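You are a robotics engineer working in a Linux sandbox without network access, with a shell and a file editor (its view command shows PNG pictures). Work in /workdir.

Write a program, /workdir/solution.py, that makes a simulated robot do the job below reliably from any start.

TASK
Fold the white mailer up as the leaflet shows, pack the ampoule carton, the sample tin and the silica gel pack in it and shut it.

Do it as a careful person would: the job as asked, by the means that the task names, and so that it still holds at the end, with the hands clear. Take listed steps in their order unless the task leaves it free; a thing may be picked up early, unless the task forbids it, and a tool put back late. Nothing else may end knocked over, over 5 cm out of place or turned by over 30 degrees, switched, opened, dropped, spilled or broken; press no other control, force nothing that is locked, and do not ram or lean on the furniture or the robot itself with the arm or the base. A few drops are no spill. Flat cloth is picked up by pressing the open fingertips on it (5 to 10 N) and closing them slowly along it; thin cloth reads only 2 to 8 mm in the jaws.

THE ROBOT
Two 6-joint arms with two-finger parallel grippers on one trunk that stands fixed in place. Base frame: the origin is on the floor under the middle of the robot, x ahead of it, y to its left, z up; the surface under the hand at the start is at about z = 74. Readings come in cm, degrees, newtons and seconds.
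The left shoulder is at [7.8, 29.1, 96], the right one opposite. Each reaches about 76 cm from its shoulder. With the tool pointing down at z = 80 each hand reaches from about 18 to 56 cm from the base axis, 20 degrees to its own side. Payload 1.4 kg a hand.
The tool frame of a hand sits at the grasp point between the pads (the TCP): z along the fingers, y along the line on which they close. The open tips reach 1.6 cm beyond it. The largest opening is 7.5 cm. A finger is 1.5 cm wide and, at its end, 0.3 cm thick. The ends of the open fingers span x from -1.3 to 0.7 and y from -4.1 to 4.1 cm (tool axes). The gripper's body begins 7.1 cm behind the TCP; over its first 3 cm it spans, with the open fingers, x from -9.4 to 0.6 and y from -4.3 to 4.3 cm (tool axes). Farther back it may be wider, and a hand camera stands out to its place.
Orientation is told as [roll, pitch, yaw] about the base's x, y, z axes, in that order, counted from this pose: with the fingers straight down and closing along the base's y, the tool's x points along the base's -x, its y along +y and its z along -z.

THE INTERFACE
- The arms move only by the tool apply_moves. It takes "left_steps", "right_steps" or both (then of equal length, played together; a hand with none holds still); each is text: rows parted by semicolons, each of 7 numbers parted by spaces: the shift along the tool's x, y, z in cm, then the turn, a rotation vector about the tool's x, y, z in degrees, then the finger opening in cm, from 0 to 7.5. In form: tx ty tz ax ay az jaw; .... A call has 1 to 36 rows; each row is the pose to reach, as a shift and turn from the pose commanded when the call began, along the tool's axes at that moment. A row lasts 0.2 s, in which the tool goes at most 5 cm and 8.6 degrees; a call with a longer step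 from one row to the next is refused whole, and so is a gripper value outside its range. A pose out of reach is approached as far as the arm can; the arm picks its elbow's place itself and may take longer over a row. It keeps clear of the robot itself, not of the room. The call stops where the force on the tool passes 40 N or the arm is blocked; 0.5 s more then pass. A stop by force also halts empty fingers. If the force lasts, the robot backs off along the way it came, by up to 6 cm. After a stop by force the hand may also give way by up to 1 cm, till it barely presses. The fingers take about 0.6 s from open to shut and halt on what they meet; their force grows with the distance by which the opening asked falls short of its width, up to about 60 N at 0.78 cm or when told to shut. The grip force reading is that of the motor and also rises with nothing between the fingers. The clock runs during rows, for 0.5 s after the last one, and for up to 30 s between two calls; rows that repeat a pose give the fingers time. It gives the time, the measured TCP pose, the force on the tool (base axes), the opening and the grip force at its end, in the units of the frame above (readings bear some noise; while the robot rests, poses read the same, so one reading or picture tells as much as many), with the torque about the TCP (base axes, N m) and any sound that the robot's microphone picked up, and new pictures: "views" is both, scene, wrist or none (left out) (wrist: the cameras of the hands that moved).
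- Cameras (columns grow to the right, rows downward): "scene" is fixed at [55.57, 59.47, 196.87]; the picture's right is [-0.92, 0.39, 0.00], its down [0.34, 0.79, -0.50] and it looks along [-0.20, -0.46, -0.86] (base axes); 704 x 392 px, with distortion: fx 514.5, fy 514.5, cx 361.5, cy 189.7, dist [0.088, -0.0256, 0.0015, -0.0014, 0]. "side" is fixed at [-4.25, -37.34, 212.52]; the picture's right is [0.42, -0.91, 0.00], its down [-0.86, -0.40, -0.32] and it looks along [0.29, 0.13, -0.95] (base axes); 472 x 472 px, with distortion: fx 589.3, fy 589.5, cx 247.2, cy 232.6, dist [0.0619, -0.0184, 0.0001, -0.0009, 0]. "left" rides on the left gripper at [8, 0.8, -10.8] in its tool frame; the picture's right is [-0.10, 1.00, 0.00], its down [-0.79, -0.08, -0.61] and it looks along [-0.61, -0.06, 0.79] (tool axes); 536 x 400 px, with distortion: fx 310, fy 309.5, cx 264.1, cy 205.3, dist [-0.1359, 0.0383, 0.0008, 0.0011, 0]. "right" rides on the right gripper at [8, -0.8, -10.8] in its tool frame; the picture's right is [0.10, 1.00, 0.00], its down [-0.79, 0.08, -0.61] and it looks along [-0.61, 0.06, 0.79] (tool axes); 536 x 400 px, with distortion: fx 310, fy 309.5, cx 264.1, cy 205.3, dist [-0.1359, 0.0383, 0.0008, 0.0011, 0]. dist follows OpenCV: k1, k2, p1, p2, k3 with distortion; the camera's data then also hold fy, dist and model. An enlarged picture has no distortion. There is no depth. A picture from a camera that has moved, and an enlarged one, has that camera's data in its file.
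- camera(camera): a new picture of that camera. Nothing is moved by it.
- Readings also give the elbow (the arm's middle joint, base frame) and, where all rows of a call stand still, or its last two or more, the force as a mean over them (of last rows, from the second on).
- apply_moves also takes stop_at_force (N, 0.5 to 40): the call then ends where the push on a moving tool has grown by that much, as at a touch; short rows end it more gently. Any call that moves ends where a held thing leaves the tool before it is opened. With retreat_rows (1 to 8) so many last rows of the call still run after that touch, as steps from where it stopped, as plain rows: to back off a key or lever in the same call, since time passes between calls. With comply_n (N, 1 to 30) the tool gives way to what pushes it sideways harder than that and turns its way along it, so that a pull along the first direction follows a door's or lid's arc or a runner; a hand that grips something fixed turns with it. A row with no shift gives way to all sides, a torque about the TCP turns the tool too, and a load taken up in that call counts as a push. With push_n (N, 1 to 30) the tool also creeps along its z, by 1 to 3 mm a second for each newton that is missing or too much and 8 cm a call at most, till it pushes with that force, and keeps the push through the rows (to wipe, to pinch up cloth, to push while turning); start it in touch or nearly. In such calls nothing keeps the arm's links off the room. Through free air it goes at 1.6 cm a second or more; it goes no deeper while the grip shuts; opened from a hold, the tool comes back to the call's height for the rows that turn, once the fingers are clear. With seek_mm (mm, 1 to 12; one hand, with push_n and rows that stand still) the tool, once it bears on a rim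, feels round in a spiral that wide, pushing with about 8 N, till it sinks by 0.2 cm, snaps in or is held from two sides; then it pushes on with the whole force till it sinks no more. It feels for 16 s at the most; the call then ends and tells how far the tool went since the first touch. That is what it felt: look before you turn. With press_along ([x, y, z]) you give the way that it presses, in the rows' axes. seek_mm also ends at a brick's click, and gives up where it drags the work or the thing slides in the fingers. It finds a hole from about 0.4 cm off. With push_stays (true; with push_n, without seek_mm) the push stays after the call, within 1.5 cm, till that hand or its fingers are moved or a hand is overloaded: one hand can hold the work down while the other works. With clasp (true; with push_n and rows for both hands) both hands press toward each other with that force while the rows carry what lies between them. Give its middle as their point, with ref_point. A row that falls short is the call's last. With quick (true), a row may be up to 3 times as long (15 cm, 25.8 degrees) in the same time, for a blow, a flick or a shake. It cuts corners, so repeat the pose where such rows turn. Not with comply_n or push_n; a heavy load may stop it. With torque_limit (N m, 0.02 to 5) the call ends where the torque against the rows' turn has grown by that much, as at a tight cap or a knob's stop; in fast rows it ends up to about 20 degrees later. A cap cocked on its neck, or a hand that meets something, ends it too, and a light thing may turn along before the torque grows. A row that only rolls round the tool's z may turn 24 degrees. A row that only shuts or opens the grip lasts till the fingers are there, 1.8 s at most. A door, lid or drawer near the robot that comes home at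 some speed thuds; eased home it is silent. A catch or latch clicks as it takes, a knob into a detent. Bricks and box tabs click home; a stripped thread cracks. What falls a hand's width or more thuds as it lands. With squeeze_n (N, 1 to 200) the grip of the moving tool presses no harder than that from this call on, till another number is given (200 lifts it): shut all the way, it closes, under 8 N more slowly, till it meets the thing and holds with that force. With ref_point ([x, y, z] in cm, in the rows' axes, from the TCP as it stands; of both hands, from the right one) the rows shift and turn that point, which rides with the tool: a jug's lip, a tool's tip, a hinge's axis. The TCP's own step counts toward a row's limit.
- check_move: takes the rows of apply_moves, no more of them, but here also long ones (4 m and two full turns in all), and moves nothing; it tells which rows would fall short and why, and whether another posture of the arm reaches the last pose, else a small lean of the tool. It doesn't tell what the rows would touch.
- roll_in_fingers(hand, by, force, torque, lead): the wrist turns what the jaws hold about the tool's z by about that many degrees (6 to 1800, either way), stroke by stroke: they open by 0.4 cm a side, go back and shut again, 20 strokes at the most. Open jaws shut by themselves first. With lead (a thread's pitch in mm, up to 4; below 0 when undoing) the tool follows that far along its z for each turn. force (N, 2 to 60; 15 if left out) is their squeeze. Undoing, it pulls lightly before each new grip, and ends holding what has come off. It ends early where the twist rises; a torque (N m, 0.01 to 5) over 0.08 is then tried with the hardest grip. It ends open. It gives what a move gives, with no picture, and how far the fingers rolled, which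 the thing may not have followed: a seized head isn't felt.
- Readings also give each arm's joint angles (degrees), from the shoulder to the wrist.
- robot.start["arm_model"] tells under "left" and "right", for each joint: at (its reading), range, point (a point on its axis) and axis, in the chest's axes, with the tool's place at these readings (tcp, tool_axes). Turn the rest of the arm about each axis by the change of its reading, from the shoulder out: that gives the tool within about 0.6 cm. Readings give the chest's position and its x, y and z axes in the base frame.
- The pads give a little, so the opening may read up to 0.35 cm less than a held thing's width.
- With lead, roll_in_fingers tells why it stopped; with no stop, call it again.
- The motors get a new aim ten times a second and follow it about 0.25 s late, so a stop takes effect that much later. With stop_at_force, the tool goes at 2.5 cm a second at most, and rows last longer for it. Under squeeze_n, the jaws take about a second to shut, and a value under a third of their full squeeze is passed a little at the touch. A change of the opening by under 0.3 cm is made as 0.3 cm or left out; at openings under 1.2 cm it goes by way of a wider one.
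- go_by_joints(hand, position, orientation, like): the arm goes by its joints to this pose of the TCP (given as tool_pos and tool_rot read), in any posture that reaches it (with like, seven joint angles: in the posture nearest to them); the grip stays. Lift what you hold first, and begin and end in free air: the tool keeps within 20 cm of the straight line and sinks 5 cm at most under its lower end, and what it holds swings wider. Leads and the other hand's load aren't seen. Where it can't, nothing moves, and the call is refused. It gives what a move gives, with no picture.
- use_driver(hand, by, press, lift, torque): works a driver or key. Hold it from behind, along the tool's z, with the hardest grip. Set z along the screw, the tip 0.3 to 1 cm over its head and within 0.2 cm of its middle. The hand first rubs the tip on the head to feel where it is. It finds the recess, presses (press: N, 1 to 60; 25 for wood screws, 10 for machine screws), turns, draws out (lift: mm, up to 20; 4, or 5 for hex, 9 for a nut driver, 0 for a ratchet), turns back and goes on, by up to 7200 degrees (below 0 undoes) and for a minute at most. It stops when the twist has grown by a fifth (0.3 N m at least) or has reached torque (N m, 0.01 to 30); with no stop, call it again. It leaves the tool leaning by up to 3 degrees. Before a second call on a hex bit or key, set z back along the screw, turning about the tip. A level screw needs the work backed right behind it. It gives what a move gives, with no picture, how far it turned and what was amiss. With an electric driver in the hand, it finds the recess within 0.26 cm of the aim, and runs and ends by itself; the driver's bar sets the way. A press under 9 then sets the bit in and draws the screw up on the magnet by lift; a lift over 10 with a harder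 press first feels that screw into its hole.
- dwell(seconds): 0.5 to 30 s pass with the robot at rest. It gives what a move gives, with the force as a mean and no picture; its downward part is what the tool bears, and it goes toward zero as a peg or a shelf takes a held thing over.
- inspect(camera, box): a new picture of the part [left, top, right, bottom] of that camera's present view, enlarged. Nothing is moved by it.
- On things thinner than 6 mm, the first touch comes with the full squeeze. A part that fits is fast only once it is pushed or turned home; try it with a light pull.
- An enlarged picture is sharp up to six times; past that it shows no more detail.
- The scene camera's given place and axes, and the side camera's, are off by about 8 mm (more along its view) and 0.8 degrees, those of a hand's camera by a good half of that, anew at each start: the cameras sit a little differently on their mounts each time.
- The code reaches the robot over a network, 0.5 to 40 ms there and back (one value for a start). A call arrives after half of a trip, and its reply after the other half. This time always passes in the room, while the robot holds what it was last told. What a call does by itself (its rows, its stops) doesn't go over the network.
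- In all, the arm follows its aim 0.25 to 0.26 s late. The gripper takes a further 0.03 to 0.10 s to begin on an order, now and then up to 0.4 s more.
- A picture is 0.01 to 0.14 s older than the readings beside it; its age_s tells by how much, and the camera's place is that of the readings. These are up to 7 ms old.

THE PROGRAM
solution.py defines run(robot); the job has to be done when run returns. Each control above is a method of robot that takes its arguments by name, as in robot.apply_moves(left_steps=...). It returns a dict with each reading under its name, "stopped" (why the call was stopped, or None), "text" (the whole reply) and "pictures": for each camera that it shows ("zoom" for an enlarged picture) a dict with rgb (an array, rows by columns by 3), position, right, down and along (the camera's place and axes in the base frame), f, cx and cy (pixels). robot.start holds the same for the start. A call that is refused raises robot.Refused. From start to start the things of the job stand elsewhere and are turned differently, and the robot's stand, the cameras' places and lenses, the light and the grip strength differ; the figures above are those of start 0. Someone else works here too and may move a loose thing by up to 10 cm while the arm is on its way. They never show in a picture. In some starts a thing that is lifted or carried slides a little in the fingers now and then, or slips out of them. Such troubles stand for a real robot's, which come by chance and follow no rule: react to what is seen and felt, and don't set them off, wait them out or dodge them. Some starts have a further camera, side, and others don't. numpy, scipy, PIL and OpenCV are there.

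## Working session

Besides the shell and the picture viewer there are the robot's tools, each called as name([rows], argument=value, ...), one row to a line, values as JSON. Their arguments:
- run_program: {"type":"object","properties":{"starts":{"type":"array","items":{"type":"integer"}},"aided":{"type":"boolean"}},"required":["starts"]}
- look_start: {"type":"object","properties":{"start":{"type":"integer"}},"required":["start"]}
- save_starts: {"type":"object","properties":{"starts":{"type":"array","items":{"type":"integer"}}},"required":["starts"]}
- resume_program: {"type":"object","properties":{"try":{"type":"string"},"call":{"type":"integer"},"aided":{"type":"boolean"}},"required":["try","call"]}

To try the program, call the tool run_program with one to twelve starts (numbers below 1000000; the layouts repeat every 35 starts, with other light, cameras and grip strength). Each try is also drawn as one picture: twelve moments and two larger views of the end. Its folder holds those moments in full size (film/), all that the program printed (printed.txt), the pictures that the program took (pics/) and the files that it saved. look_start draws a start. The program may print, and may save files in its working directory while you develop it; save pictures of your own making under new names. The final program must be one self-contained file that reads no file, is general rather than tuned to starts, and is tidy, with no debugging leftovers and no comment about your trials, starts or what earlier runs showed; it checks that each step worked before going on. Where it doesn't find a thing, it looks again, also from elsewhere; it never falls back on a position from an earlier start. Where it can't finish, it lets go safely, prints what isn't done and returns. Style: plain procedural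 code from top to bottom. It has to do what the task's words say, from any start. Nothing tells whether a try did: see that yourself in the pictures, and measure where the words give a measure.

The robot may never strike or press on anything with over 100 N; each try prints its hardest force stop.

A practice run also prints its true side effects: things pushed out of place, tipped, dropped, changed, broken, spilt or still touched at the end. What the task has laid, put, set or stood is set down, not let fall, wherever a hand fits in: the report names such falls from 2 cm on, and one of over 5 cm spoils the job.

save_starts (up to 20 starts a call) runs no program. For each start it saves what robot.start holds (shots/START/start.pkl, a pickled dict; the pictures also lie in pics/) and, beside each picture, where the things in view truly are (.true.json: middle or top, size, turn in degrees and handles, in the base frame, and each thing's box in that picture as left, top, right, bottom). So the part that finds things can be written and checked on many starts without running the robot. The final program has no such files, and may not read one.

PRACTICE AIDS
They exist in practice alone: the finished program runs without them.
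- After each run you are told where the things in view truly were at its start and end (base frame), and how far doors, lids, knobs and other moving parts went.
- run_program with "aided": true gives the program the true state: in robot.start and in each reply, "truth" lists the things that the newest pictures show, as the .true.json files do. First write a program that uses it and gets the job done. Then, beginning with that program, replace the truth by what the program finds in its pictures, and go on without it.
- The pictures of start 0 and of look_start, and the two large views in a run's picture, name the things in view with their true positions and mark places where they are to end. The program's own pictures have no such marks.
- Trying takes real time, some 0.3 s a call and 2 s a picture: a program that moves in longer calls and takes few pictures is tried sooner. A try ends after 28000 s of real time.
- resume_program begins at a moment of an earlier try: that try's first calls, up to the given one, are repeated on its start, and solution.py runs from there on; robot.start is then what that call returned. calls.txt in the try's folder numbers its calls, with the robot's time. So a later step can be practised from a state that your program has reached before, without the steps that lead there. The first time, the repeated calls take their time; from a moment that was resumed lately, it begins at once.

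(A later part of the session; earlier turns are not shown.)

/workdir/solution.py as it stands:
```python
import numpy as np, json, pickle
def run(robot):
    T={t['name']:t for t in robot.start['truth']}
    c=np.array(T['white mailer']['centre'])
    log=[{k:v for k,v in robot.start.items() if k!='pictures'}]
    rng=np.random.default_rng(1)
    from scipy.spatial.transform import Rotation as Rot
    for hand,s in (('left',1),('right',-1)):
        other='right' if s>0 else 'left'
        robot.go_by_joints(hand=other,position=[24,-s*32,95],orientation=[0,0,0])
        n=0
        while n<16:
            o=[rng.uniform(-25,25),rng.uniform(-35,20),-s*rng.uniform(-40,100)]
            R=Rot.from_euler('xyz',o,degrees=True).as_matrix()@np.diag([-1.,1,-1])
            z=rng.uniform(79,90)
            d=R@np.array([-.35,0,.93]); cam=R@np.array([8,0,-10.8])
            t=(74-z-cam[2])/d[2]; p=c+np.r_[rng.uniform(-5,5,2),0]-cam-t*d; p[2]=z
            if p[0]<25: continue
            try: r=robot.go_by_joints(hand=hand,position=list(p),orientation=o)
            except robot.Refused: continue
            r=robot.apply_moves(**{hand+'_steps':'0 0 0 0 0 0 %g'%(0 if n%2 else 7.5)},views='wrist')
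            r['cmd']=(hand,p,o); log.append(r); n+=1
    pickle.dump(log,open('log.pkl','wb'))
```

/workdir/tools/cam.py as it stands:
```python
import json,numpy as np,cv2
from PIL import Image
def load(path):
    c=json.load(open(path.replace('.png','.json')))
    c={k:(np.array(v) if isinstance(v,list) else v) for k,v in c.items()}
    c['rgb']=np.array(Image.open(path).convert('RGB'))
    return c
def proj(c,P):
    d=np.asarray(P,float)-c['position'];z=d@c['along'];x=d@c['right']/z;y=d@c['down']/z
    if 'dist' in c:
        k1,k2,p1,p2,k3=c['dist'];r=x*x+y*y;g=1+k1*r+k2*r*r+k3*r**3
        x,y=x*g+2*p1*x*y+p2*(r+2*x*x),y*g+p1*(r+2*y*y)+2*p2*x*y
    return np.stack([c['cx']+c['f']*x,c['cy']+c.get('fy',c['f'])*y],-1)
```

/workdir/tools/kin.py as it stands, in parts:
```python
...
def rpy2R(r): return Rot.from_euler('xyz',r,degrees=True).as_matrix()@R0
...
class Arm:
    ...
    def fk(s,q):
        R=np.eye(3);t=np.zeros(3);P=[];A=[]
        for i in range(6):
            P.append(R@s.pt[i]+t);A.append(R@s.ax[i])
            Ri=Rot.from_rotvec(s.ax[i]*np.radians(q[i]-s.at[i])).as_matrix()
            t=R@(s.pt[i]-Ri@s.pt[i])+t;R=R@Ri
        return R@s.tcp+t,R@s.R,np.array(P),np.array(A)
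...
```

View /workdir/tmp/a.png

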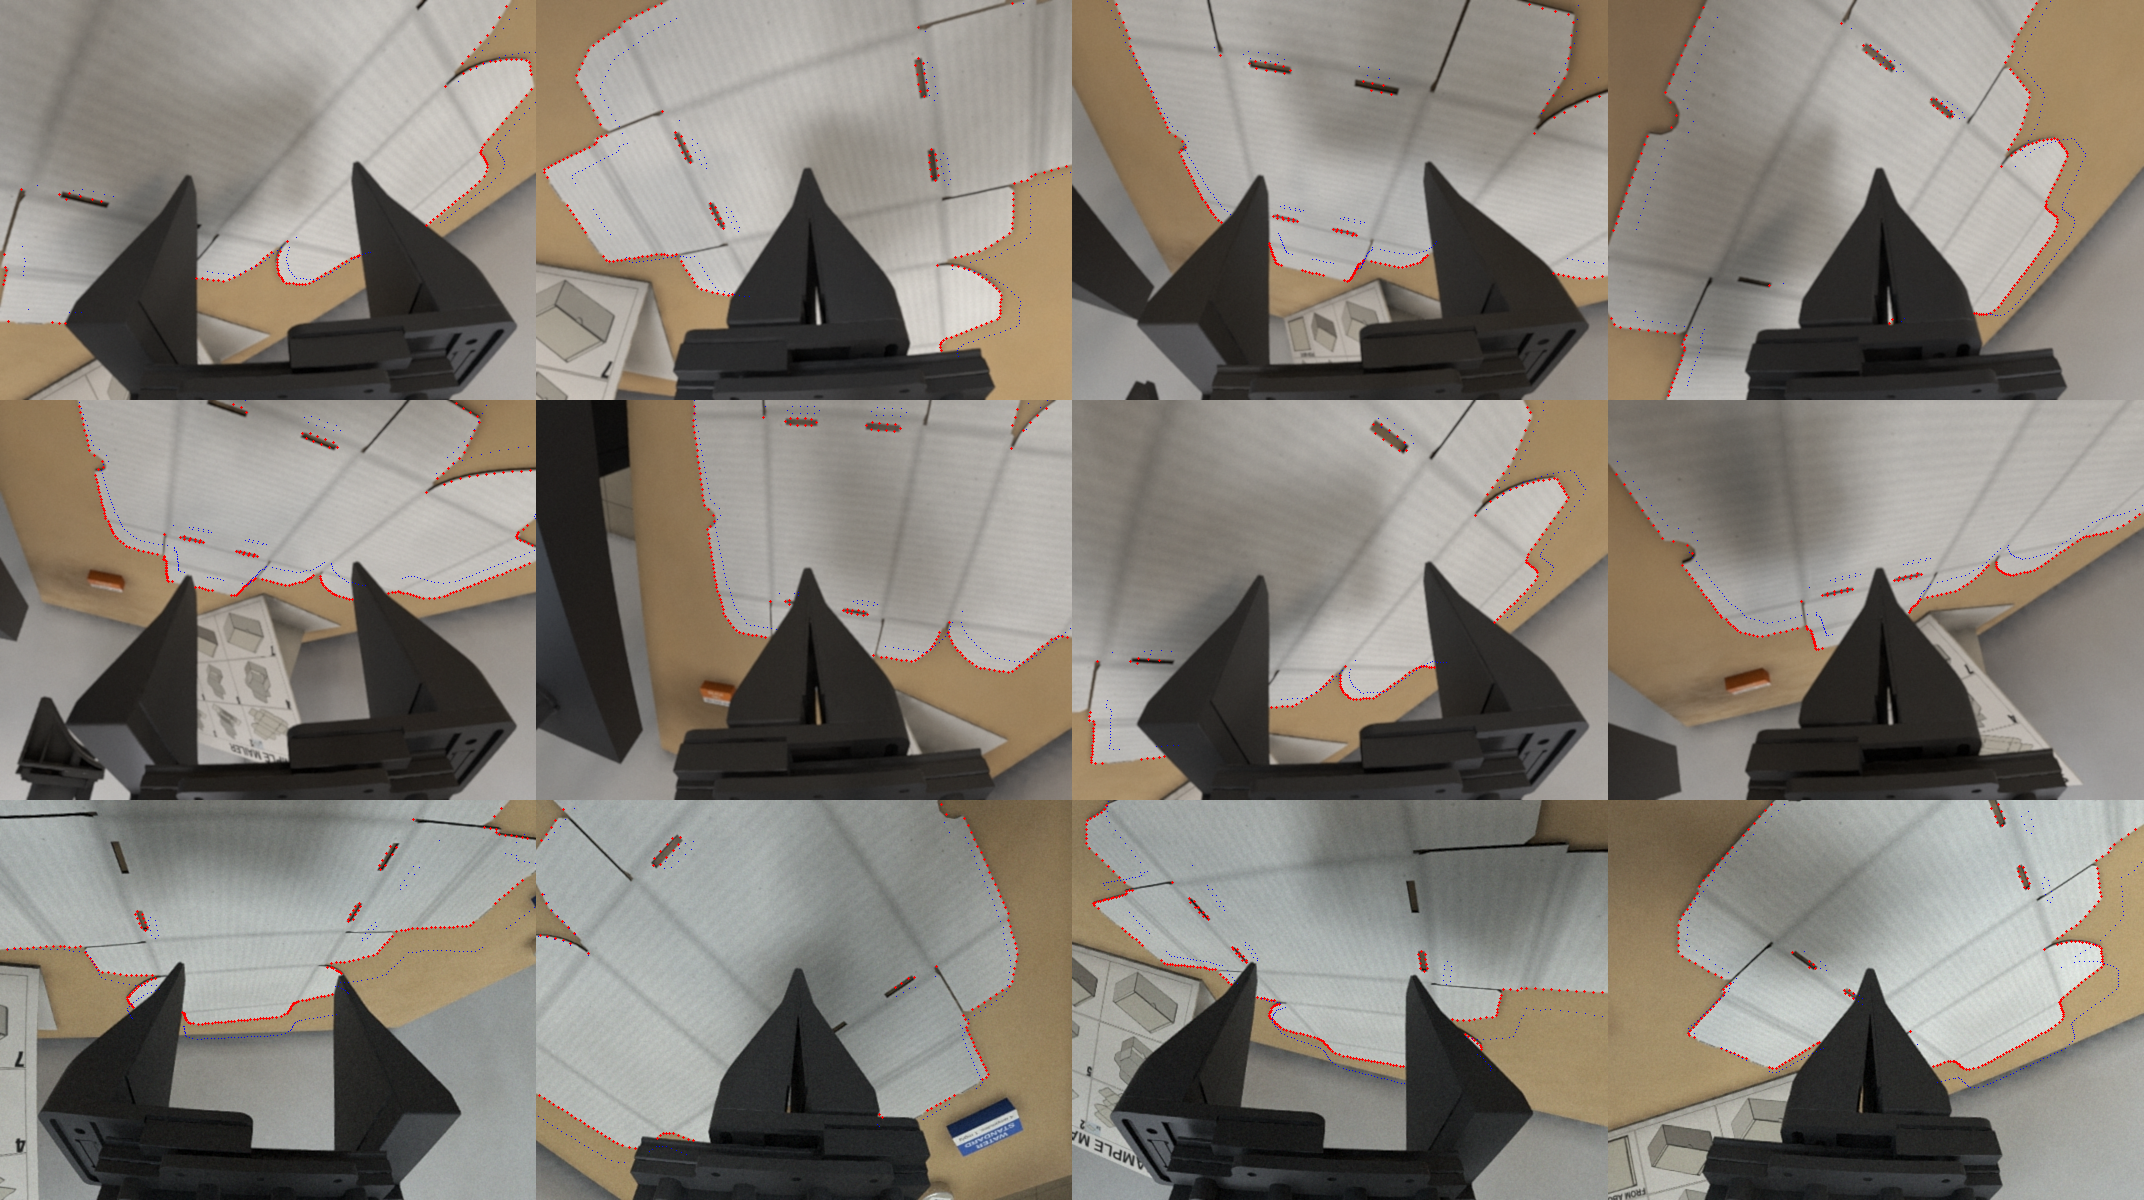

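```bash
cd /workdir; cat > tools/calmodel.py <<'E'
import sys,pickle,numpy as np
sys.path.insert(0,'tools')
from kin import *
np.set_printoptions(precision=2,suppress=True,linewidth=170)
def sk(v): return np.array([[0,-v[2],v[1]],[v[2],0,-v[0]],[-v[1],v[0],0]])
for run in sys.argv[1:]:
    st,out=pickle.load(open(run+'/fit.pkl','rb'))
    for h in('left','right'):
        a=Arm(st,h);rows={};Y=[];fe=[]
        for hh,x,n,res,r,cam in out:
            if hh!=h: continue
            q=np.array(r[h+'_joint angles'])[a.idx];p,R,P,A=a.fk(q);tp=np.array(r[h+'_tool_pos']);Rt=rpy2R(r[h+'_tool_rot'])
            fe.append(np.r_[p-tp,np.degrees(Rot.from_matrix(R@Rt.T).as_rotvec())])
            cp=cam['position'];dR=Rot.from_rotvec(x[3:]).as_matrix();dt=cp+x[:3]+dR@(tp-cp)-tp
            Y.append(np.r_[dt,20*x[3:]])
            J=np.vstack([np.cross(A,tp-P).T,20*A.T])*np.pi/180
            com=[P[2]*.5+P[1]*.5,P[2]*.5+P[3]*.5,P[4],tp-R[:,2]*10-4.4*R[:,0]];ms=[1.3,1.0,.7,.8];first=[1,2,3,5]
            tau=np.array([sum(m*A[j]@np.cross(c-P[j],[0,0,-.098]) for m,c,f in zip(ms,com,first) if f>=j) for j in range(6)])
            for k,v in dict(off=J,cam=np.block([[R,-sk(tp-cp)@R*np.pi/180],[np.zeros((3,3)),20*R*np.pi/180]]),sag=J*tau,gain=J*(q-[40,40,85,45,90,0])/50,base=np.block([[np.eye(3),-sk(tp-[6,30 if h=='left' else -30,90])*np.pi/180],[np.zeros((3,3)),20*np.eye(3)*np.pi/180]])).items(): rows.setdefault(k,[]).append(v)
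        Y=np.concatenate(Y);print(run,h,'fk err',np.abs(fe).max(0))
        sig=dict(off=[2]*6,cam=[.4]*3+[.5]*3,sag=[.3]*6,gain=[.5]*6,base=[.5]*6)
        for keys in(['off','cam'],['off','cam','sag'],['off','cam','gain'],['off','cam','base'],['off','cam','sag','base']):
            M=np.hstack([np.vstack(rows[k]) for k in keys]);S=np.concatenate([sig[k] for k in keys])
            z=np.linalg.solve(M.T@M/.06**2+np.diag(1/S**2),M.T@Y/.06**2);e=(Y-M@z).reshape(-1,6)
            print('  ',keys,'rms',e.std(0)*[1,1,1,2.86,2.86,2.86]);print('        ',*z.reshape(-1,6))
E
python3 tools/calmodel.py runs/007_start19 runs/007_start5
```

```text
runs/007_start19 left fk err [0.06 0.07 0.05 0.1  0.09 0.09]
   ['off', 'cam'] rms [0.09 0.11 0.09 0.15 0.21 0.13]
         [ 0.07  0.32  0.04  0.16  1.3  -0.13] [-0.47  0.17 -0.44 -0.07 -0.36 -0.03]
   ['off', 'cam', 'sag'] rms [0.06 0.08 0.07 0.14 0.17 0.14]
         [ 0.08  0.41  0.18  0.2   1.28 -0.12] [-0.4   0.17 -0.34 -0.12 -0.39 -0.03] [ 0.   -0.   -0.1   0.69 -0.37  0.  ]
   ['off', 'cam', 'gain'] rms [0.06 0.07 0.07 0.14 0.16 0.15]
         [ 0.06  0.57 -0.62  0.65  1.33 -0.09] [-0.35  0.17 -0.37 -0.08 -0.47 -0.05] [-0.27  0.26  0.33 -0.29  0.11  0.04]
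   ['off', 'cam', 'base'] rms [0.06 0.07 0.04 0.12 0.18 0.1 ]
         [ 0.27  0.34  0.93 -0.29  0.95  0.13] [-0.36  0.18 -0.56  0.02 -0.37 -0.08] [ 0.46 -0.07 -0.03  0.21 -0.66 -0.02]
   ['off', 'cam', 'sag', 'base'] rms [0.05 0.07 0.03 0.08 0.14 0.1 ]
         [ 0.3  -0.    0.54  0.    0.97  0.15] [-0.34  0.19 -0.45 -0.04 -0.41 -0.08] [ 0.    0.03 -0.01  0.51  0.12 -0.  ] [ 0.41 -0.02 -0.12  0.16 -0.61 -0.02]
runs/007_start19 right fk err [0.07 0.08 0.08 0.13 0.1  0.15]
   ['off', 'cam'] rms [0.14 0.2  0.12 0.22 0.29 0.17]
         [-1.34  0.95 -0.93  2.39  0.76 -1.11] [-0.66  0.53  0.91  0.27  0.21 -0.32]
   ['off', 'cam', 'sag'] rms [0.1  0.17 0.07 0.31 0.16 0.15]
         [-1.35  1.97 -2.88  2.09  0.41 -1.15] [-0.62  0.44  0.92  0.48 -0.12 -0.27] [ 0.   -0.06  0.26  0.93 -0.28 -0.  ]
   ['off', 'cam', 'gain'] rms [0.11 0.15 0.09 0.25 0.2  0.24]
         [-1.19  1.89 -1.77  2.54  0.51 -1.26] [-0.62  0.39  0.62  0.31 -0.18 -0.24] [-0.83 -0.41  0.19 -0.18 -0.04  0.13]
   ['off', 'cam', 'base'] rms [0.1  0.1  0.04 0.17 0.14 0.1 ]
         [-0.28  0.38  0.24  2.38  0.57 -0.14] [-0.62  0.3   0.54  0.1   0.06 -0.12] [ 1.12  0.07 -0.31 -0.24 -0.44 -0.02]
   ['off', 'cam', 'sag', 'base'] rms [0.1  0.09 0.04 0.14 0.11 0.1 ]
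         [-0.34 -0.08 -0.45  2.35  0.44 -0.2 ] [-0.62  0.3   0.64  0.21 -0.03 -0.12] [ 0.    0.03  0.09  0.56  0.06 -0.  ] [ 1.07  0.08 -0.4  -0.26 -0.42 -0.02]
runs/007_start5 left fk err [0.04 0.05 0.06 0.09 0.09 0.14]
   ['off', 'cam'] rms [0.1  0.15 0.12 0.13 0.22 0.16]
         [-0.15  0.86 -0.87  1.56  2.3   2.1 ] [-0.22 -0.48  0.04 -0.27 -0.15 -0.01]
   ['off', 'cam', 'sag'] rms [0.08 0.11 0.08 0.2  0.16 0.13]
         [-0.17  1.45 -1.47  1.66  2.13  2.08] [-0.14 -0.46  0.12 -0.48 -0.26  0.01] [ 0.   -0.04  0.02  0.71 -0.35 -0.  ]
   ['off', 'cam', 'gain'] rms [0.07 0.08 0.08 0.17 0.15 0.19]
         [-0.11  1.35 -1.74  2.15  2.19  2.12] [-0.08 -0.45  0.04 -0.41 -0.36  0.01] [-0.47  0.06  0.43 -0.19  0.04  0.  ]
   ['off', 'cam', 'base'] rms [0.06 0.06 0.04 0.13 0.18 0.11]
         [0.18 0.28 0.6  1.01 1.87 2.52] [-0.03 -0.44 -0.09 -0.32 -0.26  0.  ] [ 0.7  -0.25 -0.02  0.23 -0.45 -0.01]
   ['off', 'cam', 'sag', 'base'] rms [0.06 0.05 0.04 0.06 0.13 0.09]
         [ 0.18  0.15 -0.09  1.23  1.86  2.5 ] [-0.02 -0.43  0.01 -0.4  -0.33  0.  ] [ 0.    0.02  0.06  0.45  0.28 -0.  ] [ 0.66 -0.21 -0.07  0.14 -0.46 -0.01]
runs/007_start5 right fk err [0.04 0.06 0.03 0.09 0.08 0.1 ]
   ['off', 'cam'] rms [0.19 0.28 0.38 0.39 0.4  0.15]
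         [ 1.26 -1.22  1.9  -3.43  1.18  3.5 ] [ 0.79  0.16 -0.52 -0.1  -0.43  0.4 ]
   ['off', 'cam', 'sag'] rms [0.14 0.28 0.11 0.46 0.39 0.13]
         [ 1.16 -5.47  3.52 -3.3   1.08  3.5 ] [ 0.74  0.29  0.03  0.13 -0.4   0.3 ] [ 0.    0.3  -0.23  1.09  2.13 -0.01]
   ['off', 'cam', 'gain'] rms [0.12 0.18 0.12 0.32 0.27 0.29]
         [ 1.1  -3.41  3.57 -2.87  0.97  3.45] [ 0.58  0.4   0.18  0.3  -0.41  0.2 ] [ 1.49  0.66 -1.43 -2.15 -1.25  0.21]
   ['off', 'cam', 'base'] rms [0.05 0.09 0.05 0.17 0.16 0.12]
         [ 0.39  0.23 -0.34 -3.6   1.23  2.99] [ 0.29  0.19 -0.64 -0.03  0.11  0.11] [-1.59 -0.38  0.15 -0.22  0.05  0.02]
   ['off', 'cam', 'sag', 'base'] rms [0.05 0.08 0.04 0.12 0.11 0.11]
         [ 0.41 -0.76 -1.66 -2.81  1.13  3.  ] [ 0.3   0.18 -0.53  0.02  0.02  0.12] [0.   0.07 0.14 0.6  0.31 0.  ] [-1.56 -0.38 -0.2  -0.25  0.05  0.03]
```

```bash
cd /workdir
python3 - <<'E'
import sys,pickle,cv2; sys.path.insert(0,'tools')
from cam import *; from kin import *
np.set_printoptions(precision=2,suppress=True,linewidth=170)
# fingertip pixels in start pictures
def tips(c):
    g=c['rgb'].astype(np.float32).max(2); g=cv2.GaussianBlur(g,(0,0),.7)
    m=(g<85).astype(np.uint8); m=cv2.morphologyEx(m,cv2.MORPH_OPEN,np.ones((3,3)))
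    n,l=cv2.connectedComponents(m); k=np.bincount(l[330:395,150:390].ravel());k[0]=0; m=l==k.argmax()
    out=[]
    for x0,x1 in((150,230),(310,400)):
        ys,xs=np.nonzero(m[130:230,x0:x1])
        if not len(ys): return None
        t=ys.min(); out.append([xs[ys<=t+2].mean()+x0,t+130])
    return np.array(out)
for h in('left','right'):
    L=[]
    for s in range(35):
        d=pickle.load(open(f'shots/{s}/start.pkl','rb'));c=d['pictures'][h];t=tips(c)
        if t is None: continue
        K=np.array([[c['f'],0,c['cx']],[0,c['fy'],c['cy']],[0,0,1]]);u=cv2.undistortPoints(t[None].astype(float),K,c['dist'])[:,0]
        R=rpy2R(d[h+'_tool_rot']);o=R.T@(c['position']-d[h+'_tool_pos']);D=[R.T@(a*c['right']+b*c['down']+c['along']) for a,b in u]
        P=[o+v*(1.6-o[2])/v[2] for v in D]
        L.append(np.r_[P[0][:2],P[1][:2],P[1][1]-P[0][1],o,c['f'],c['rgb'].shape[1],d[h+'_width']])
    L=np.array(L);print(h,len(L),np.median(L,0),'\n',np.percentile(L,15,0),'\n',np.percentile(L,85,0))
E
```

```text
left 34 [  0.55  -4.02   0.54   3.92   7.95   7.98   0.78 -10.78 310.   536.     7.5 ] 
 [  0.29  -4.32   0.32   3.6    7.67   7.91   0.72 -10.79 310.   536.     7.49] 
 [  0.86  -3.71   0.85   4.3    8.28   8.06   0.84 -10.76 310.   536.     7.51]
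right 35 [  0.47  -3.94   0.45   4.04   7.79   7.99  -0.8  -10.83 310.   536.     7.5 ] 
 [  0.08  -4.26   0.1    3.61   7.65   7.9   -0.85 -10.85 310.   536.     7.49] 
 [  0.74  -3.5    0.76   4.35   8.25   8.07  -0.71 -10.82 310.   536.     7.51]
```

```bash
cd /workdir; cat > src/head.py <<'E'
"""Fold the white mailer, pack the carton, the tin and the gel pack in it and shut it.

Lengths are in cm and angles in degrees unless a name says otherwise."""
import cv2
import numpy as np
from scipy.ndimage import map_coordinates
from scipy.optimize import least_squares
from scipy.spatial.transform import Rotation

HANDS = ("left", "right")
S = {}


class Trouble(Exception):
    """A step did not work and cannot be made good."""


def turn(axis, degrees):
    """The rotation about a unit axis."""
    x, y, z = axis
    k = np.array([[0, -z, y], [z, 0, -x], [-y, x, 0.0]])
    a = np.radians(degrees)
    return np.eye(3) + np.sin(a) * k + (1 - np.cos(a)) * (k @ k)


def from_vector(degrees):
    size = np.linalg.norm(degrees)
    return turn(np.asarray(degrees) / size, size) if size > 1e-12 else np.eye(3)


def to_vector(rot):
    return np.degrees(Rotation.from_matrix(rot).as_rotvec())


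def unit(v):
    v = np.asarray(v, float)
    return v / np.linalg.norm(v, axis=-1, keepdims=True)


def wrap(degrees):
    return (degrees + 180) % 360 - 180


def cross(a, b):
    return a[..., [1, 2, 0]] * b[..., [2, 0, 1]] - a[..., [2, 0, 1]] * b[..., [1, 2, 0]]


X, Y, Z = np.eye(3)
E
cat > src/arm.py <<'E'
# ---------------------------------------------------------------- the arms
JOINTS = [0, 1, 3, 4, 5, 6]
DOWN = np.diag([-1.0, 1.0, -1.0])
TIP = np.array([-0.12, 0.0, 1.6])
# What is unknown about an arm: joint zeros, sag, base shift, base tilt, camera shift, camera tilt.
ERROR_MEAN = np.r_[np.zeros(6), 0, 0.03, 0.04, 0.55, 0.15, 0, np.zeros(12)]
ERROR_SPREAD = np.r_[0.4, 0.4, 0.4, 2.5, 2.5, 2.5, 0.001, 0.05, 0.08, 0.15, 0.2, 0.001,
                     1.2, 1.2, 0.8, 0.3, 0.4, 0.1, 0.45, 0.45, 0.45, 0.45, 0.45, 0.45]


def from_rpy(rpy):
    return turn(Z, rpy[2]) @ turn(Y, rpy[1]) @ turn(X, rpy[0]) @ DOWN


def to_rpy(rot):
    return Rotation.from_matrix(rot @ DOWN).as_euler("xyz", degrees=True)


def set_up(robot):
    start = robot.start
    chest, axes = np.array(start["chest position"]), np.array(start["chest axes"]).T
    S.update(robot=robot, reply=start, arm={}, error={}, aim={}, jaw={}, mount={})
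    for hand in HANDS:
        m = start["arm_model"][hand]
        S["arm"][hand] = dict(
            at=np.array(m["at"])[JOINTS], limits=np.array(m["range"])[JOINTS],
            points=np.array(m["point"])[JOINTS] @ axes.T + chest, axes=unit(np.array(m["axis"])[JOINTS] @ axes.T),
            tcp=axes @ m["tcp"] + chest, rot=Rotation.from_matrix(axes @ np.array(m["tool_axes"]).T).as_matrix())
        S["error"][hand] = ERROR_MEAN.copy()
        S["aim"][hand] = read_pose(hand)
        S["jaw"][hand] = start[hand + "_width"]


def read_pose(hand):
    return np.array(S["reply"][hand + "_tool_pos"]), from_rpy(S["reply"][hand + "_tool_rot"])


def read_joints(hand):
    return np.array(S["reply"][hand + "_joint angles"])[JOINTS]


def chain(hand, q):
    """The TCP's place and axes, and each joint's place and axis, as the motors would read them."""
    arm = S["arm"][hand]
    rot, shift, points, axes = np.eye(3), np.zeros(3), [], []
    for point, axis, angle in zip(arm["points"], arm["axes"], q - arm["at"]):
        points.append(rot @ point + shift)
        axes.append(rot @ axis)
        rot = rot @ turn(axis, angle)
        shift = points[-1] - rot @ point
    return rot @ arm["tcp"] + shift, rot @ arm["rot"], np.array(points), np.array(axes)


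def weight_torques(hand, q):
    p, rot, points, axes = chain(hand, q)
    middles = [(points[1] + points[2]) / 2, (points[2] + points[3]) / 2, points[4], p + rot @ (-4.4, 0, -10)]
    torques = np.zeros(6)
    for middle, mass, last in zip(middles, (1.3, 1.0, 0.7, 0.8), (2, 3, 4, 6)):
        torques[:last] += (axes[:last] * cross(middle - points[:last], -0.098 * mass * Z)).sum(1)
    return torques


def true_chain(hand, q, error=None, torques=None):
    """Like chain, but where the arm truly is."""
    error = S["error"][hand] if error is None else error
    torques = weight_torques(hand, q) if torques is None else torques
    p, rot, points, axes = chain(hand, q + error[:6] + error[6:12] * torques)
    foot, tilt = S["arm"][hand]["points"][0], from_vector(error[15:18])
    shift = foot + error[12:15] - tilt @ foot
    return tilt @ p + shift, tilt @ rot, points @ tilt.T + shift, axes @ tilt.T


def solve(hand, tip, rot, q, rounds=40):
    """The joint readings that truly bring the fingertips to a pose, and by how much they miss it."""
    limits = S["arm"][hand]["limits"]
    goal = tip - rot @ TIP
    for _ in range(rounds):
        p, now, points, axes = true_chain(hand, q)
        miss = np.r_[goal - p, np.radians(20 * to_vector(rot @ now.T))]
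        if np.linalg.norm(miss) < 0.01:
            break
        jac = np.vstack([cross(axes, p - points).T, 20 * axes.T])
        step = np.degrees(np.linalg.solve(jac.T @ jac + 0.5 * np.eye(6), jac.T @ miss))
        q = np.clip(q + step * min(1, 25 / np.abs(step).max()), limits[:, 0] + 1, limits[:, 1] - 1)
    return q, np.linalg.norm(miss)


def tip_pose(hand):
    """Where the middle between the fingertips truly is, and the tool's axes."""
    q = read_joints(hand)
    p, rot = true_chain(hand, q)[:2]
    p = p + read_pose(hand)[0] - chain(hand, q)[0]
    return p + rot @ TIP, rot


def aimed_pose(hand):
    """The true pose that the arm was last told to take, and the joint readings that go with it."""
    p, rot = S["aim"][hand]
    q = read_joints(hand)
    for _ in range(4):
        now, now_rot, points, axes = chain(hand, q)
        jac = np.vstack([cross(axes, now - points).T, 20 * axes.T])
        miss = np.r_[p - now, np.radians(20 * to_vector(rot @ now_rot.T))]
        q = q + np.degrees(np.linalg.solve(jac.T @ jac + 0.5 * np.eye(6), jac.T @ miss))
    p, rot = true_chain(hand, q)[:2]
    return p + rot @ TIP, rot, q


def send(rows, **options):
    """Play rows of (TCP place, axes, opening) as the motors read them, for one hand or both."""
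    count = len(next(iter(rows.values())))
    for first in range(0, count, 36):
        steps = {}
        for hand, poses in rows.items():
            p0, rot0 = S["aim"][hand]
            steps[hand + "_steps"] = ";".join(
                " ".join("%.3f" % v for v in (*(rot0.T @ (p - p0)), *to_vector(rot0.T @ rot), jaw))
                for p, rot, jaw in poses[first:first + 36])
        S["reply"] = S["robot"].apply_moves(**steps, **options)
        for hand, poses in rows.items():
            p, rot, S["jaw"][hand] = poses[first:first + 36][-1]
            S["aim"][hand] = read_pose(hand) if S["reply"]["stopped"] else (p, rot)
        if S["reply"]["stopped"]:
            return False
    return True


def move(paths, step=2.5, **options):
    """Take the fingertips through true poses (tip, axes, opening), at most step cm in a row.

    paths holds one list of poses for each hand that moves; lists of equal length are played together."""
    last = {hand: (*aimed_pose(hand)[:2], S["jaw"][hand]) for hand in paths}
    joints = {hand: aimed_pose(hand)[2] for hand in paths}
    rows = {hand: [] for hand in paths}
    for i in range(max(map(len, paths.values()))):
        goals = {hand: path[min(i, len(path) - 1)] for hand, path in paths.items()}
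        turns = {hand: to_vector(goals[hand][1] @ last[hand][1].T) for hand in paths}
        count = max(max(np.linalg.norm(goals[hand][0] - last[hand][0]) / step,
                        np.linalg.norm(turns[hand]) / min(7.5, 3 + 2.5 * step), 1) for hand in paths)
        count = int(np.ceil(count))
        for hand in paths:
            (p0, rot0, jaw0), (p1, _, jaw1) = last[hand], goals[hand]
            for t in np.arange(1, count + 1) / count:
                q, miss = solve(hand, p0 + t * (p1 - p0), from_vector(t * turns[hand]) @ rot0, joints[hand])
                if miss > 1.0:
                    raise Trouble("the %s hand cannot reach %s" % (hand, np.round(p1, 1)))
                joints[hand] = q
                rows[hand].append((*chain(hand, q)[:2], jaw0 + t * (jaw1 - jaw0)))
        last = goals
    return send(rows, **options)


def swing(hand, tip, rot, jaw=None, **options):
    """Go through free air by turning all joints evenly."""
    q0 = aimed_pose(hand)[2]
    q1, miss = solve(hand, np.asarray(tip, float), rot, q0)
    if miss > 1.0:
        raise Trouble("the %s hand cannot reach %s" % (hand, np.round(tip, 1)))
    jaw = S["jaw"][hand] if jaw is None else jaw
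    for count in range(2, 200):
        poses = [S["aim"][hand]] + [chain(hand, q0 + t * (q1 - q0))[:2] for t in np.arange(1, count + 1) / count]
        if all(np.linalg.norm(b[0] - a[0]) < 4.5 and np.linalg.norm(to_vector(b[1] @ a[1].T)) < 8
               for a, b in zip(poses, poses[1:])):
            break
    return send({hand: [(p, r, jaw) for p, r in poses[1:]]}, **options)
E
cat > src/vision.py <<'E'
# ---------------------------------------------------------------- pictures
def camera_axes(picture):
    return np.column_stack([picture["right"], picture["down"], picture["along"]])


def shot_of(name, picture):
    """A picture together with what is needed to work out later where its camera truly was."""
    shot = dict(name=name, rgb=picture["rgb"], f=np.array([picture["f"], picture.get("fy", picture["f"])]),
                middle=np.array([picture["cx"], picture["cy"]]), dist=np.array(picture.get("dist", np.zeros(5))),
                given=(np.array(picture["position"]), Rotation.from_matrix(camera_axes(picture)).as_matrix()))
    if name in HANDS:
        shot.update(q=read_joints(name), jaw=S["reply"][name + "_width"])
        shot["torques"] = weight_torques(name, shot["q"])
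        p, rot = chain(name, shot["q"])[:2]
        shot["mount"] = (rot.T @ (shot["given"][0] - p), rot.T @ shot["given"][1])
    shot["pose"] = camera_pose(shot)
    return shot


def camera_pose(shot, error=None):
    name = shot["name"]
    if name in HANDS:
        error = S["error"][name] if error is None else error
        p, rot = true_chain(name, shot["q"], error, shot["torques"])[:2]
        return p + rot @ (shot["mount"][0] + error[18:21]), rot @ from_vector(error[21:24]) @ shot["mount"][1]
    error = S["error"].get(name, np.zeros(6)) if error is None else error
    return shot["given"][0] + error[:3], from_vector(error[3:]) @ shot["given"][1]


def look(name, box=None):
    if box is None:
        return shot_of(name, S["robot"].camera(camera=name)["pictures"][name])
    return shot_of(name, S["robot"].inspect(camera=name, box=[int(v) for v in box])["pictures"]["zoom"])


def project(shot, points, pose=None):
    """Pixels of points, and whether they are in the picture."""
    p, rot = shot["pose"] if pose is None else pose
    local = (points - p) @ rot
    xy = local[..., :2] / np.maximum(local[..., 2:], 1e-3)
    x, y = xy[..., 0], xy[..., 1]
    r = np.minimum(x * x + y * y, 3.0)
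    k1, k2, p1, p2, k3 = shot["dist"]
    gain = 1 + r * (k1 + r * (k2 + r * k3))
    pixels = np.stack([x * gain + 2 * p1 * x * y + p2 * (r + 2 * x * x),
                       y * gain + 2 * p2 * x * y + p1 * (r + 2 * y * y)], -1) * shot["f"] + shot["middle"]
    height, width = shot["rgb"].shape[:2]
    inside = ((r < 2.0) & (local[..., 2] > 1) & (pixels[..., 0] > 2) & (pixels[..., 0] < width - 3)
              & (pixels[..., 1] > 2) & (pixels[..., 1] < height - 3))
    return pixels, inside


def nudged(pose, change):
    return pose[0] + change[:3], from_vector(change[3:6]) @ pose[1]


def sample(image, pixels):
    return map_coordinates(image, [pixels[..., 1], pixels[..., 0]], order=1, mode="nearest")


def fingertips_in(shot):
    """Pixels of the two open fingertips in a hand's own picture, or None where they don't stand out."""
    grey = cv2.GaussianBlur(shot["rgb"].max(2).astype(np.float32), (0, 0), 0.7)
    found = []
    for side in (-1, 1):
        corner = np.array([0.52, side * (shot["jaw"] / 2 + 0.17), 1.6])
        u, v = project(shot, corner, shot["mount"])[0].astype(int)
        patch = cv2.resize(grey[v - 35:v + 50, u - 40:u + 40], None, fx=4, fy=4, interpolation=cv2.INTER_LINEAR)
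        dark, light = np.percentile(patch, 4), np.percentile(patch, 55)
        _, labels, stats, _ = cv2.connectedComponentsWithStats((patch < (dark + light) / 2).astype(np.uint8))
        low = np.bincount(labels[-1], minlength=2)[1:]
        if light < 1.8 * dark + 15 or low.max() == 0:
            return None
        rows, columns = np.nonzero(labels == 1 + low.argmax())
        top = rows.min()
        if top < 4 or (rows == top + 24).sum() > 70:
            return None
        found.append([u - 40 + (columns[rows <= top + 10].mean() - 1.5) / 4, v - 35 + (top - 1.0) / 4])
    return np.array(found)
E
cat > src/calib.py <<'E'
# ---------------------------------------------------------------- the flat blank as a calibration target
def on_blank(x, y):
    return any(cv2.pointPolygonTest(np.array(panel[3], np.float32), (float(x), float(y)), False) >= 0
               for panel in PANELS.values())


def make_outline():
    """Points on the flat blank's rim and slots, with the direction that leads off the card."""
    points, outward = [], []
    for panel in PANELS.values():
        corners = np.array(panel[3])
        for a, b in zip(corners, np.roll(corners, -1, 0)):
            count = max(1, int(np.linalg.norm(b - a) / 0.5))
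            normal = unit([b[1] - a[1], a[0] - b[0]])
            for p in a + np.outer((np.arange(count) + 0.5) / count, b - a):
                by_tab = abs(p[0]) > 22.8 and 1.9 < abs(p[1]) < 4.4
                for n in (normal, -normal):
                    if not (by_tab or on_blank(*(p + 0.1 * n)) or on_blank(*(p + 0.8 * n))):
                        points.append([*p, CARD])
                        outward.append([*n, 0])
    for sx in (1, -1):
        for sy in (1, -1):
            for y in (2.3, 2.8, 3.4, 4.0):
                points += [[8.75 * sx + 0.24 * e, sy * y, CARD] for e in (1, -1)]
                outward += [[-e, 0, 0] for e in (1, -1)]
            points += [[8.75 * sx, sy * y, CARD] for y in (1.9, 4.4)]
            outward += [[0, sy * e, 0] for e in (1, -1)]
    return np.array(points), np.array(outward, float)


OUTLINE, OUTWARD = make_outline()


def box_frame(place=None):
    """Origin and axes of the mailer that lies at place = (x, y, heading)."""
    x, y, heading = S["box"] if place is None else place
    return np.array([x, y, TABLE]), turn(Z, heading)


def sight_blank(shot, radii):
    """Fit the camera's pose to the flat blank's outline. Adds the pose in the blank's frame to the shot."""
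    image = cv2.GaussianBlur(shot["rgb"].astype(np.float32), (0, 0), 0.7)
    origin, axes = box_frame()
    start = (axes.T @ (shot["pose"][0] - origin), axes.T @ shot["pose"][1])
    bright = np.percentile(image[..., 0], 80)
    change = np.zeros(6)
    for radius in radii:
        pose = nudged(start, change)
        pixels, inside = project(shot, OUTLINE, pose)
        along = unit(project(shot, OUTLINE + 0.01 * cross(OUTWARD, Z), pose)[0] - pixels + 1e-9)
        normal = project(shot, OUTLINE + 0.01 * OUTWARD, pose)[0] - pixels + 1e-9
        normal = unit(normal - along * (normal * along).sum(1, keepdims=True) + 1e-12)
        offsets = np.arange(-radius - 2, radius + 2.1, 0.5)
        lines = pixels[:, None] + offsets[None, :, None] * normal[:, None]
        blue, red = sample(image[..., 2], lines), sample(image[..., 0], lines)
        drop = (blue[:, 2:-6] - blue[:, 6:-2]) * (red[:, 8:] > 0.45 * bright) * (blue[:, :-8] > 0.68 * red[:, :-8])
        offsets = offsets[4:-4]
        best = np.clip((drop * (1 - 0.5 * (offsets / radius) ** 2)).argmax(1), 1, len(offsets) - 2)
        a, b, c = (drop[np.arange(len(best)), best + k] for k in (-1, 0, 1))
        found = offsets[best] + 0.5 * np.clip(0.5 * (a - c) / np.minimum(a - 2 * b + c, -1e-6), -1, 1)
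        use = inside & (b > 0.08 * bright)
        if use.sum() < 40:
            return False
        jac = np.column_stack([((project(shot, OUTLINE, nudged(start, change + 1e-3 * e))[0] - pixels) * normal).sum(1)
                               for e in np.eye(6)])[use] / 1e-3
        prior = np.diag(1 / np.array([1, 1, 1, 3.5, 3.5, 3.5]) ** 2) * (radius / 6) ** 2 * (9 if radius > 10 else 1)
        step = np.zeros(6)
        for _ in range(6):
            weight = 1 / (1 + ((found[use] - jac @ step) / (radius / 6)) ** 2)
            step = np.linalg.solve(jac.T @ (jac * weight[:, None]) + prior, jac.T @ (weight * found[use]) - prior @ change)
        change = change + step
    good = np.abs(found[use] - jac @ step) < 1
    if good.sum() < 50 or good.mean() < 0.7:
        return False
    spread = np.linalg.inv(jac[good].T @ jac[good] / 1.5 ** 2 + 1e-6 * np.eye(6))
    spread += np.diag(np.array([0.05, 0.05, 0.04, 0.1, 0.1, 0.1]) ** 2)
    shot.update(sighted=nudged(start, change), weight=np.linalg.cholesky(np.linalg.inv(spread)).T, lay=len(S["lays"]) - 1)
    return True


def calibrate():
    """Find the arms' and cameras' errors and the places where the blank lay from all sightings of it."""
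    shots = S["sightings"]
    names = [*HANDS, "scene"]
    mean = np.r_[ERROR_MEAN, ERROR_MEAN, np.zeros(6)]
    spread = np.r_[ERROR_SPREAD, ERROR_SPREAD, 0.8, 0.8, 1.0, 0.7, 0.7, 0.7]
    parts = dict(zip(names, (slice(0, 24), slice(24, 48), slice(48, 54))))

    def shot_misfit(shot, values):
        error = values[parts[shot["name"]]]
        origin, axes = box_frame(values[54 + 3 * shot["lay"]:57 + 3 * shot["lay"]])
        p, rot = camera_pose(shot, error)
        off = np.r_[axes.T @ (p - origin) - shot["sighted"][0], to_vector(axes.T @ rot @ shot["sighted"][1].T)]
        misfit = shot["weight"] @ off
        if shot.get("tips") is not None:
            mount = (shot["mount"][0] + error[18:21], from_vector(error[21:24]) @ shot["mount"][1])
            corners = np.array([[0.52, side * (shot["jaw"] / 2 + 0.17), 1.6] for side in (-1, 1)])
            misfit = np.r_[misfit, (project(shot, corners, mount)[0] - shot["tips"]).ravel() / 1.5]
        return misfit

    values = np.r_[S["error"]["left"], S["error"]["right"], S["error"].get("scene", np.zeros(6)), np.ravel(S["lays"])]
    prior = np.diag(np.r_[1 / spread ** 2, np.full(len(values) - 54, 1e-4)])
    centre = np.r_[mean, values[54:]]
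    for count in range(6):
        normal, gradient = prior.copy(), prior @ (values - centre)
        for shot in shots:
            misfit = shot_misfit(shot, values)
            used = [*range(54)[parts[shot["name"]]], *range(54 + 3 * shot["lay"], 57 + 3 * shot["lay"])]
            jac = np.zeros((len(misfit), len(values)))
            for i in used:
                jac[:, i] = (shot_misfit(shot, values + 1e-4 * (np.arange(len(values)) == i)) - misfit) / 1e-4
            shot["misfit"] = np.sqrt(np.mean(misfit ** 2))
            weight = 1 / (1 + (shot["misfit"] / 2.5) ** 2) if count > 1 else 1
            normal += weight * jac.T @ jac
            gradient += weight * jac.T @ misfit
        values = values - np.linalg.solve(normal, gradient)
    S["error"] = {name: values[parts[name]] for name in names}
    S["lays"] = list(values[54:].reshape(-1, 3))
    S["box"] = S["lays"][-1].copy()
E
cat > exp/common.py <<'E'
import pickle, time
np.set_printoptions(precision=2, suppress=True, linewidth=160)
def truth(reply=None):
    return {t['name'].replace('white mailer ',''):t for t in (reply or S['reply']).get('truth',[])}
def true_box(T):
    m=T['white mailer'];c=np.array(m['centre']);a0=m['yaw'];es=[0];ws=[20]
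    for k,t in T.items():
        if 'outer wall' in k:
            d=np.array(t['pivot'])-c; sg=1 if 'right' in k else -1
            es.append(wrap(np.degrees(np.arctan2(sg*d[1],sg*d[0]))-a0));ws.append(d@d)
    return np.r_[c[:2],a0+np.average(es,weights=ws)]
def report(tag,cam=None):
    r=S['robot'].camera(camera=cam) if cam else S['reply']
    T=truth(r); m=T.get('white mailer',{})
    print('#',tag,'t',S['reply']['time'],m.get('centre'),m.get('yaw'),m.get('tilt'),{k:round(t['now']) for k,t in T.items() if abs(t.get('now',0))>0.6})
    return T
def W(x,y,z):
    o,a=box_frame(); return o+a@np.array([x,y,z],float)
def B(p):
    o,a=box_frame(); return a.T@(p-o)
def hands(tag=''):
    for h in HANDS:
        p,r=tip_pose(h);print('  ',tag,h,'tip',B(p),'aim',B(aimed_pose(h)[0]),'F',S['reply'][h+'_contact_force'],'w',S['reply'][h+'_width'],S['reply']['stopped'] or '')
def extra():
    for l in S['reply']['text'].split('\n'):
        if not l.startswith(('left_','right_','time','chest','head','left joints','right joints')): print('   >>',l)
def save_state(name):
    pickle.dump({k:v for k,v in S.items() if k not in('robot','sightings','reply')},open(name+'.pkl','wb'))
def quick_calibration():
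    S['box']=true_box(truth());S['lays']=[S['box'].copy()];S['sightings']=[]
    c=np.r_[S['box'][:2],TABLE]
    for hand,s in (('left',1),('right',-1)):
        other=HANDS[s>0]
        swing(other,[26,-s*28,92],from_rpy([0,0,0]))
        for k,(roll,pitch,yaw,z) in enumerate([(0,0,-30,88),(20,-10,-70,82),(-20,-30,-40,80),(-10,15,-80,84),(10,10,10,81),(15,-25,20,84)]):
            R=from_rpy([s*roll,pitch,s*yaw]);d=R@np.array([-.35,0,.93]);cam=R@np.array([8,0,-12.4])
            p=c-cam-d*(74-z-cam[2])/d[2];p[2]=z;p[0]=max(p[0],26)
            try: swing(hand,p,R,7.5,views='wrist')
            except Trouble as e: print(e);continue
            sh=shot_of(hand,S['reply']['pictures'][hand]);sh['tips']=fingertips_in(sh)
            ok=sight_blank(sh,[40,40,30,20,20,12,8,5,3,3,3])
            if ok:S['sightings'].append(sh)
            else: print('not sighted',hand,k)
    swing('right',[26,-28,92],from_rpy([0,0,0]))
    sh=look('scene')
    if sight_blank(sh,[12,12,8,5,3,3]):S['sightings'].append(sh)
    b=S['box'].copy();calibrate()
    print('true',b,'fit',S['box'],np.array([s['misfit'] for s in S['sightings']]),[s.get('tips') is not None for s in S['sightings']])
    for k,v in S['error'].items():print(k,v)
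E
cat > build.py <<'E'
import sys,pickle,base64
# build.py exp/file.py [state.pkl]   or   build.py final
parts=open('src/ORDER').read().split()
txt='\n\n'.join(open(f'src/{p}.py').read() for p in parts)
if sys.argv[1]=='final': txt+='\n\n'+open('src/main.py').read()
else:
    txt+='\n\n'+open('exp/common.py').read()
    if len(sys.argv)>2:
        txt+='\nSTATE=%r\ndef restore(robot):\n    import base64\n    S.update(pickle.loads(base64.b64decode(STATE)));S.update(robot=robot,reply=robot.start)\n'%base64.b64encode(open(sys.argv[2],'rb').read())
    txt+='\n\n'+open(sys.argv[1]).read()
open('solution.py','w').write(txt)
compile(txt,'solution.py','exec')
E
echo head model arm vision calib > src/ORDER
cat > exp/e1.py <<'E'
def run(robot):
    set_up(robot); quick_calibration()
    swing('left',W(-6,0,10),from_rpy([0,0,0]),0)
    save_state('s1'); print('SAVED at',S['reply']['time'])
    # stiffness against the table
    for hand,x in (('left',-28),('right',24.5)):
        R=from_rpy([0,0,0])
        swing(hand,W(x,-8,8),R,0)
        for z in (2,1,.6,.3,0,-.3,-.6,-1,-1.5,-2,0,.5,2,8):
            move({hand:[(W(x,-8,z),R,0)]},step=1)
            p,r=tip_pose(hand);print(hand,z,B(p),to_vector(r@R.T),S['reply'][hand+'_contact_force'],S['reply']['stopped'])
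E
python3 build.py exp/e1.py
```

```text
(no output)
```

run_program(starts=[19], aided=true)

```text
start 19: the program crashed; ended at 0 s after 1 calls; force stops 0; side effects: none; picture: runs/008_start19/film.png
truly, at the start (base frame, cm): white mailer middle [40.1, 6.0, 74.1], turned -89.0 degrees; ampoule carton middle [29.4, 35.9, 74.8], turned 7.0 degrees; white mailer inside top [40.5, 6.0, 74.3], turned -89.0 degrees; sample tin middle [58.5, 27.0, 74.8], turned -166.0 degrees; silica gel pack middle [37.7, -22.4, 74.8], turned 93.0 degrees; white mailer left front ear middle [30.9, 17.5, 74.1], turned to -0.0 degrees (shut 90.0, open 0.0); white mailer left wall top middle [39.9, 22.2, 74.1], turned to 0.0 degrees (shut 90.0, open 0.0); white mailer left outer wall middle [39.9, 18.6, 74.1], turned to -0.0 degrees (shut 90.0, open 0.0); white mailer left inner wall middle [39.8, 25.7, 74.1], turned to 0.0 degrees (shut 90.0, open 0.0); white mailer right front ear middle [31.3, -5.7, 74.1], turned to -0.0 degrees (shut 90.0, open 0.0); white mailer front wall middle [31.0, 5.9, 74.1], turned to 0.0 degrees (shut 90.0, open 0.0); white mailer left back ear middle [49.0, 17.8, 74.1], turned to 0.0 degrees (shut 90.0, open 0.0); white mailer right outer wall middle [40.3, -6.6, 74.1], turned to -0.0 degrees (shut 90.0, open 0.0); white mailer right wall top middle [40.4, -10.2, 74.1], turned to 0.0 degrees (shut 90.0, open 0.0); white mailer right inner wall middle [40.4, -13.7, 74.1], turned to 0.0 degrees (shut 90.0, open 0.0); white mailer back wall middle [49.3, 6.2, 74.1], turned to -0.0 degrees (shut 90.0, open 0.0)
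truly, at the end (base frame, cm): white mailer middle [40.1, 6.0, 74.1], turned -89.0 degrees; ampoule carton middle [29.4, 35.9, 74.8], turned 7.0 degrees; white mailer inside top [40.5, 6.0, 74.3], turned -89.0 degrees; sample tin middle [58.5, 27.0, 74.8], turned -166.0 degrees; silica gel pack middle [37.7, -22.4, 74.8], turned 93.0 degrees; white mailer left front ear middle [30.9, 17.5, 74.1], turned to -0.0 degrees (shut 90.0, open 0.0); white mailer left wall top middle [39.9, 22.2, 74.1], turned to 0.0 degrees (shut 90.0, open 0.0); white mailer left outer wall middle [39.9, 18.6, 74.1], turned to -0.0 degrees (shut 90.0, open 0.0); white mailer left inner wall middle [39.8, 25.7, 74.1], turned to 0.0 degrees (shut 90.0, open 0.0); white mailer right front ear middle [31.3, -5.7, 74.1], turned to -0.0 degrees (shut 90.0, open 0.0); white mailer front wall middle [31.0, 5.9, 74.1], turned to 0.0 degrees (shut 90.0, open 0.0); white mailer left back ear middle [49.0, 17.8, 74.1], turned to 0.0 degrees (shut 90.0, open 0.0); white mailer right outer wall middle [40.3, -6.6, 74.1], turned to -0.0 degrees (shut 90.0, open 0.0); white mailer right wall top middle [40.4, -10.2, 74.1], turned to 0.0 degrees (shut 90.0, open 0.0); white mailer right inner wall middle [40.4, -13.7, 74.1], turned to 0.0 degrees (shut 90.0, open 0.0); white mailer back wall middle [49.3, 6.2, 74.1], turned to -0.0 degrees (shut 90.0, open 0.0)
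truly, parts that move: white mailer left front ear turns from 90 (shut) to 0 (open) degrees: -0 at the start, -0 to -0 on the way, -0 at the end; white mailer left wall top turns from 90 (shut) to 0 (open) degrees: 0 at the start, 0 to 0 on the way, 0 at the end; white mailer left outer wall turns from 90 (shut) to 0 (open) degrees: -0 at the start, -0 to -0 on the way, -0 at the end; white mailer left inner wall turns from 90 (shut) to 0 (open) degrees: 0 at the start, 0 to 0 on the way, 0 at the end; white mailer right front ear turns from 90 (shut) to 0 (open) degrees: -0 at the start, -0 to -0 on the way, -0 at the end; white mailer front wall turns from 90 (shut) to 0 (open) degrees: 0 at the start, 0 to 0 on the way, 0 at the end; white mailer left back ear turns from 90 (shut) to 0 (open) degrees: 0 at the start, 0 to 0 on the way, 0 at the end; white mailer right outer wall turns from 90 (shut) to 0 (open) degrees: -0 at the start, -0 to -0 on the way, -0 at the end
Traceback (most recent call last):
  File "solution.py", line 517, in run
    set_up(robot); quick_calibration()
                   ~~~~~~~~~~~~~~~~~^^
  File "solution.py", line 498, in quick_calibration
    swing(other,[26,-s*28,92],from_rpy([0,0,0]))
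    ~~~~~^^^^^^^^^^^^^^^^^^^^^^^^^^^^^^^^^^^^^^^
  File "solution.py", line 260, in swing
    return send({hand: [(p, r, jaw) for p, r in poses[1:]]}, **options)
  File "solution.py", line 214, in send
    S["reply"] = S["robot"].apply_moves(**steps, **options)
                 ~~~~~~~~~~~~~~~~~~~~~~^^^^^^^^^^^^^^^^^^^^
Refused: 7.51 is not a number from 0 to 7.5
```

```bash
cd /workdir; d=$(ls -d runs/* | tail -1); cat $d/printed.txt; head -20 $d/calls.txt; ls $d
```

```text
Traceback (most recent call last):
  File "solution.py", line 517, in run
    set_up(robot); quick_calibration()
                   ~~~~~~~~~~~~~~~~~^^
  File "solution.py", line 498, in quick_calibration
    swing(other,[26,-s*28,92],from_rpy([0,0,0]))
    ~~~~~^^^^^^^^^^^^^^^^^^^^^^^^^^^^^^^^^^^^^^^
  File "solution.py", line 260, in swing
    return send({hand: [(p, r, jaw) for p, r in poses[1:]]}, **options)
  File "solution.py", line 214, in send
    S["reply"] = S["robot"].apply_moves(**steps, **options)
                 ~~~~~~~~~~~~~~~~~~~~~~^^^^^^^^^^^^^^^^^^^^
Refused: 7.51 is not a number from 0 to 7.5
film
film.png
pics
printed.txt
solution.pyhead: cannot open 'runs/008_start19/calls.txt' for reading: No such file or directory
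```

```bash
cd /workdir; sed -i 's/\*to_vector(rot0.T @ rot), jaw))/*to_vector(rot0.T @ rot), np.clip(jaw, 0, 7.5)))/' src/arm.py; python3 build.py exp/e1.py
```

```text
(no output)
```

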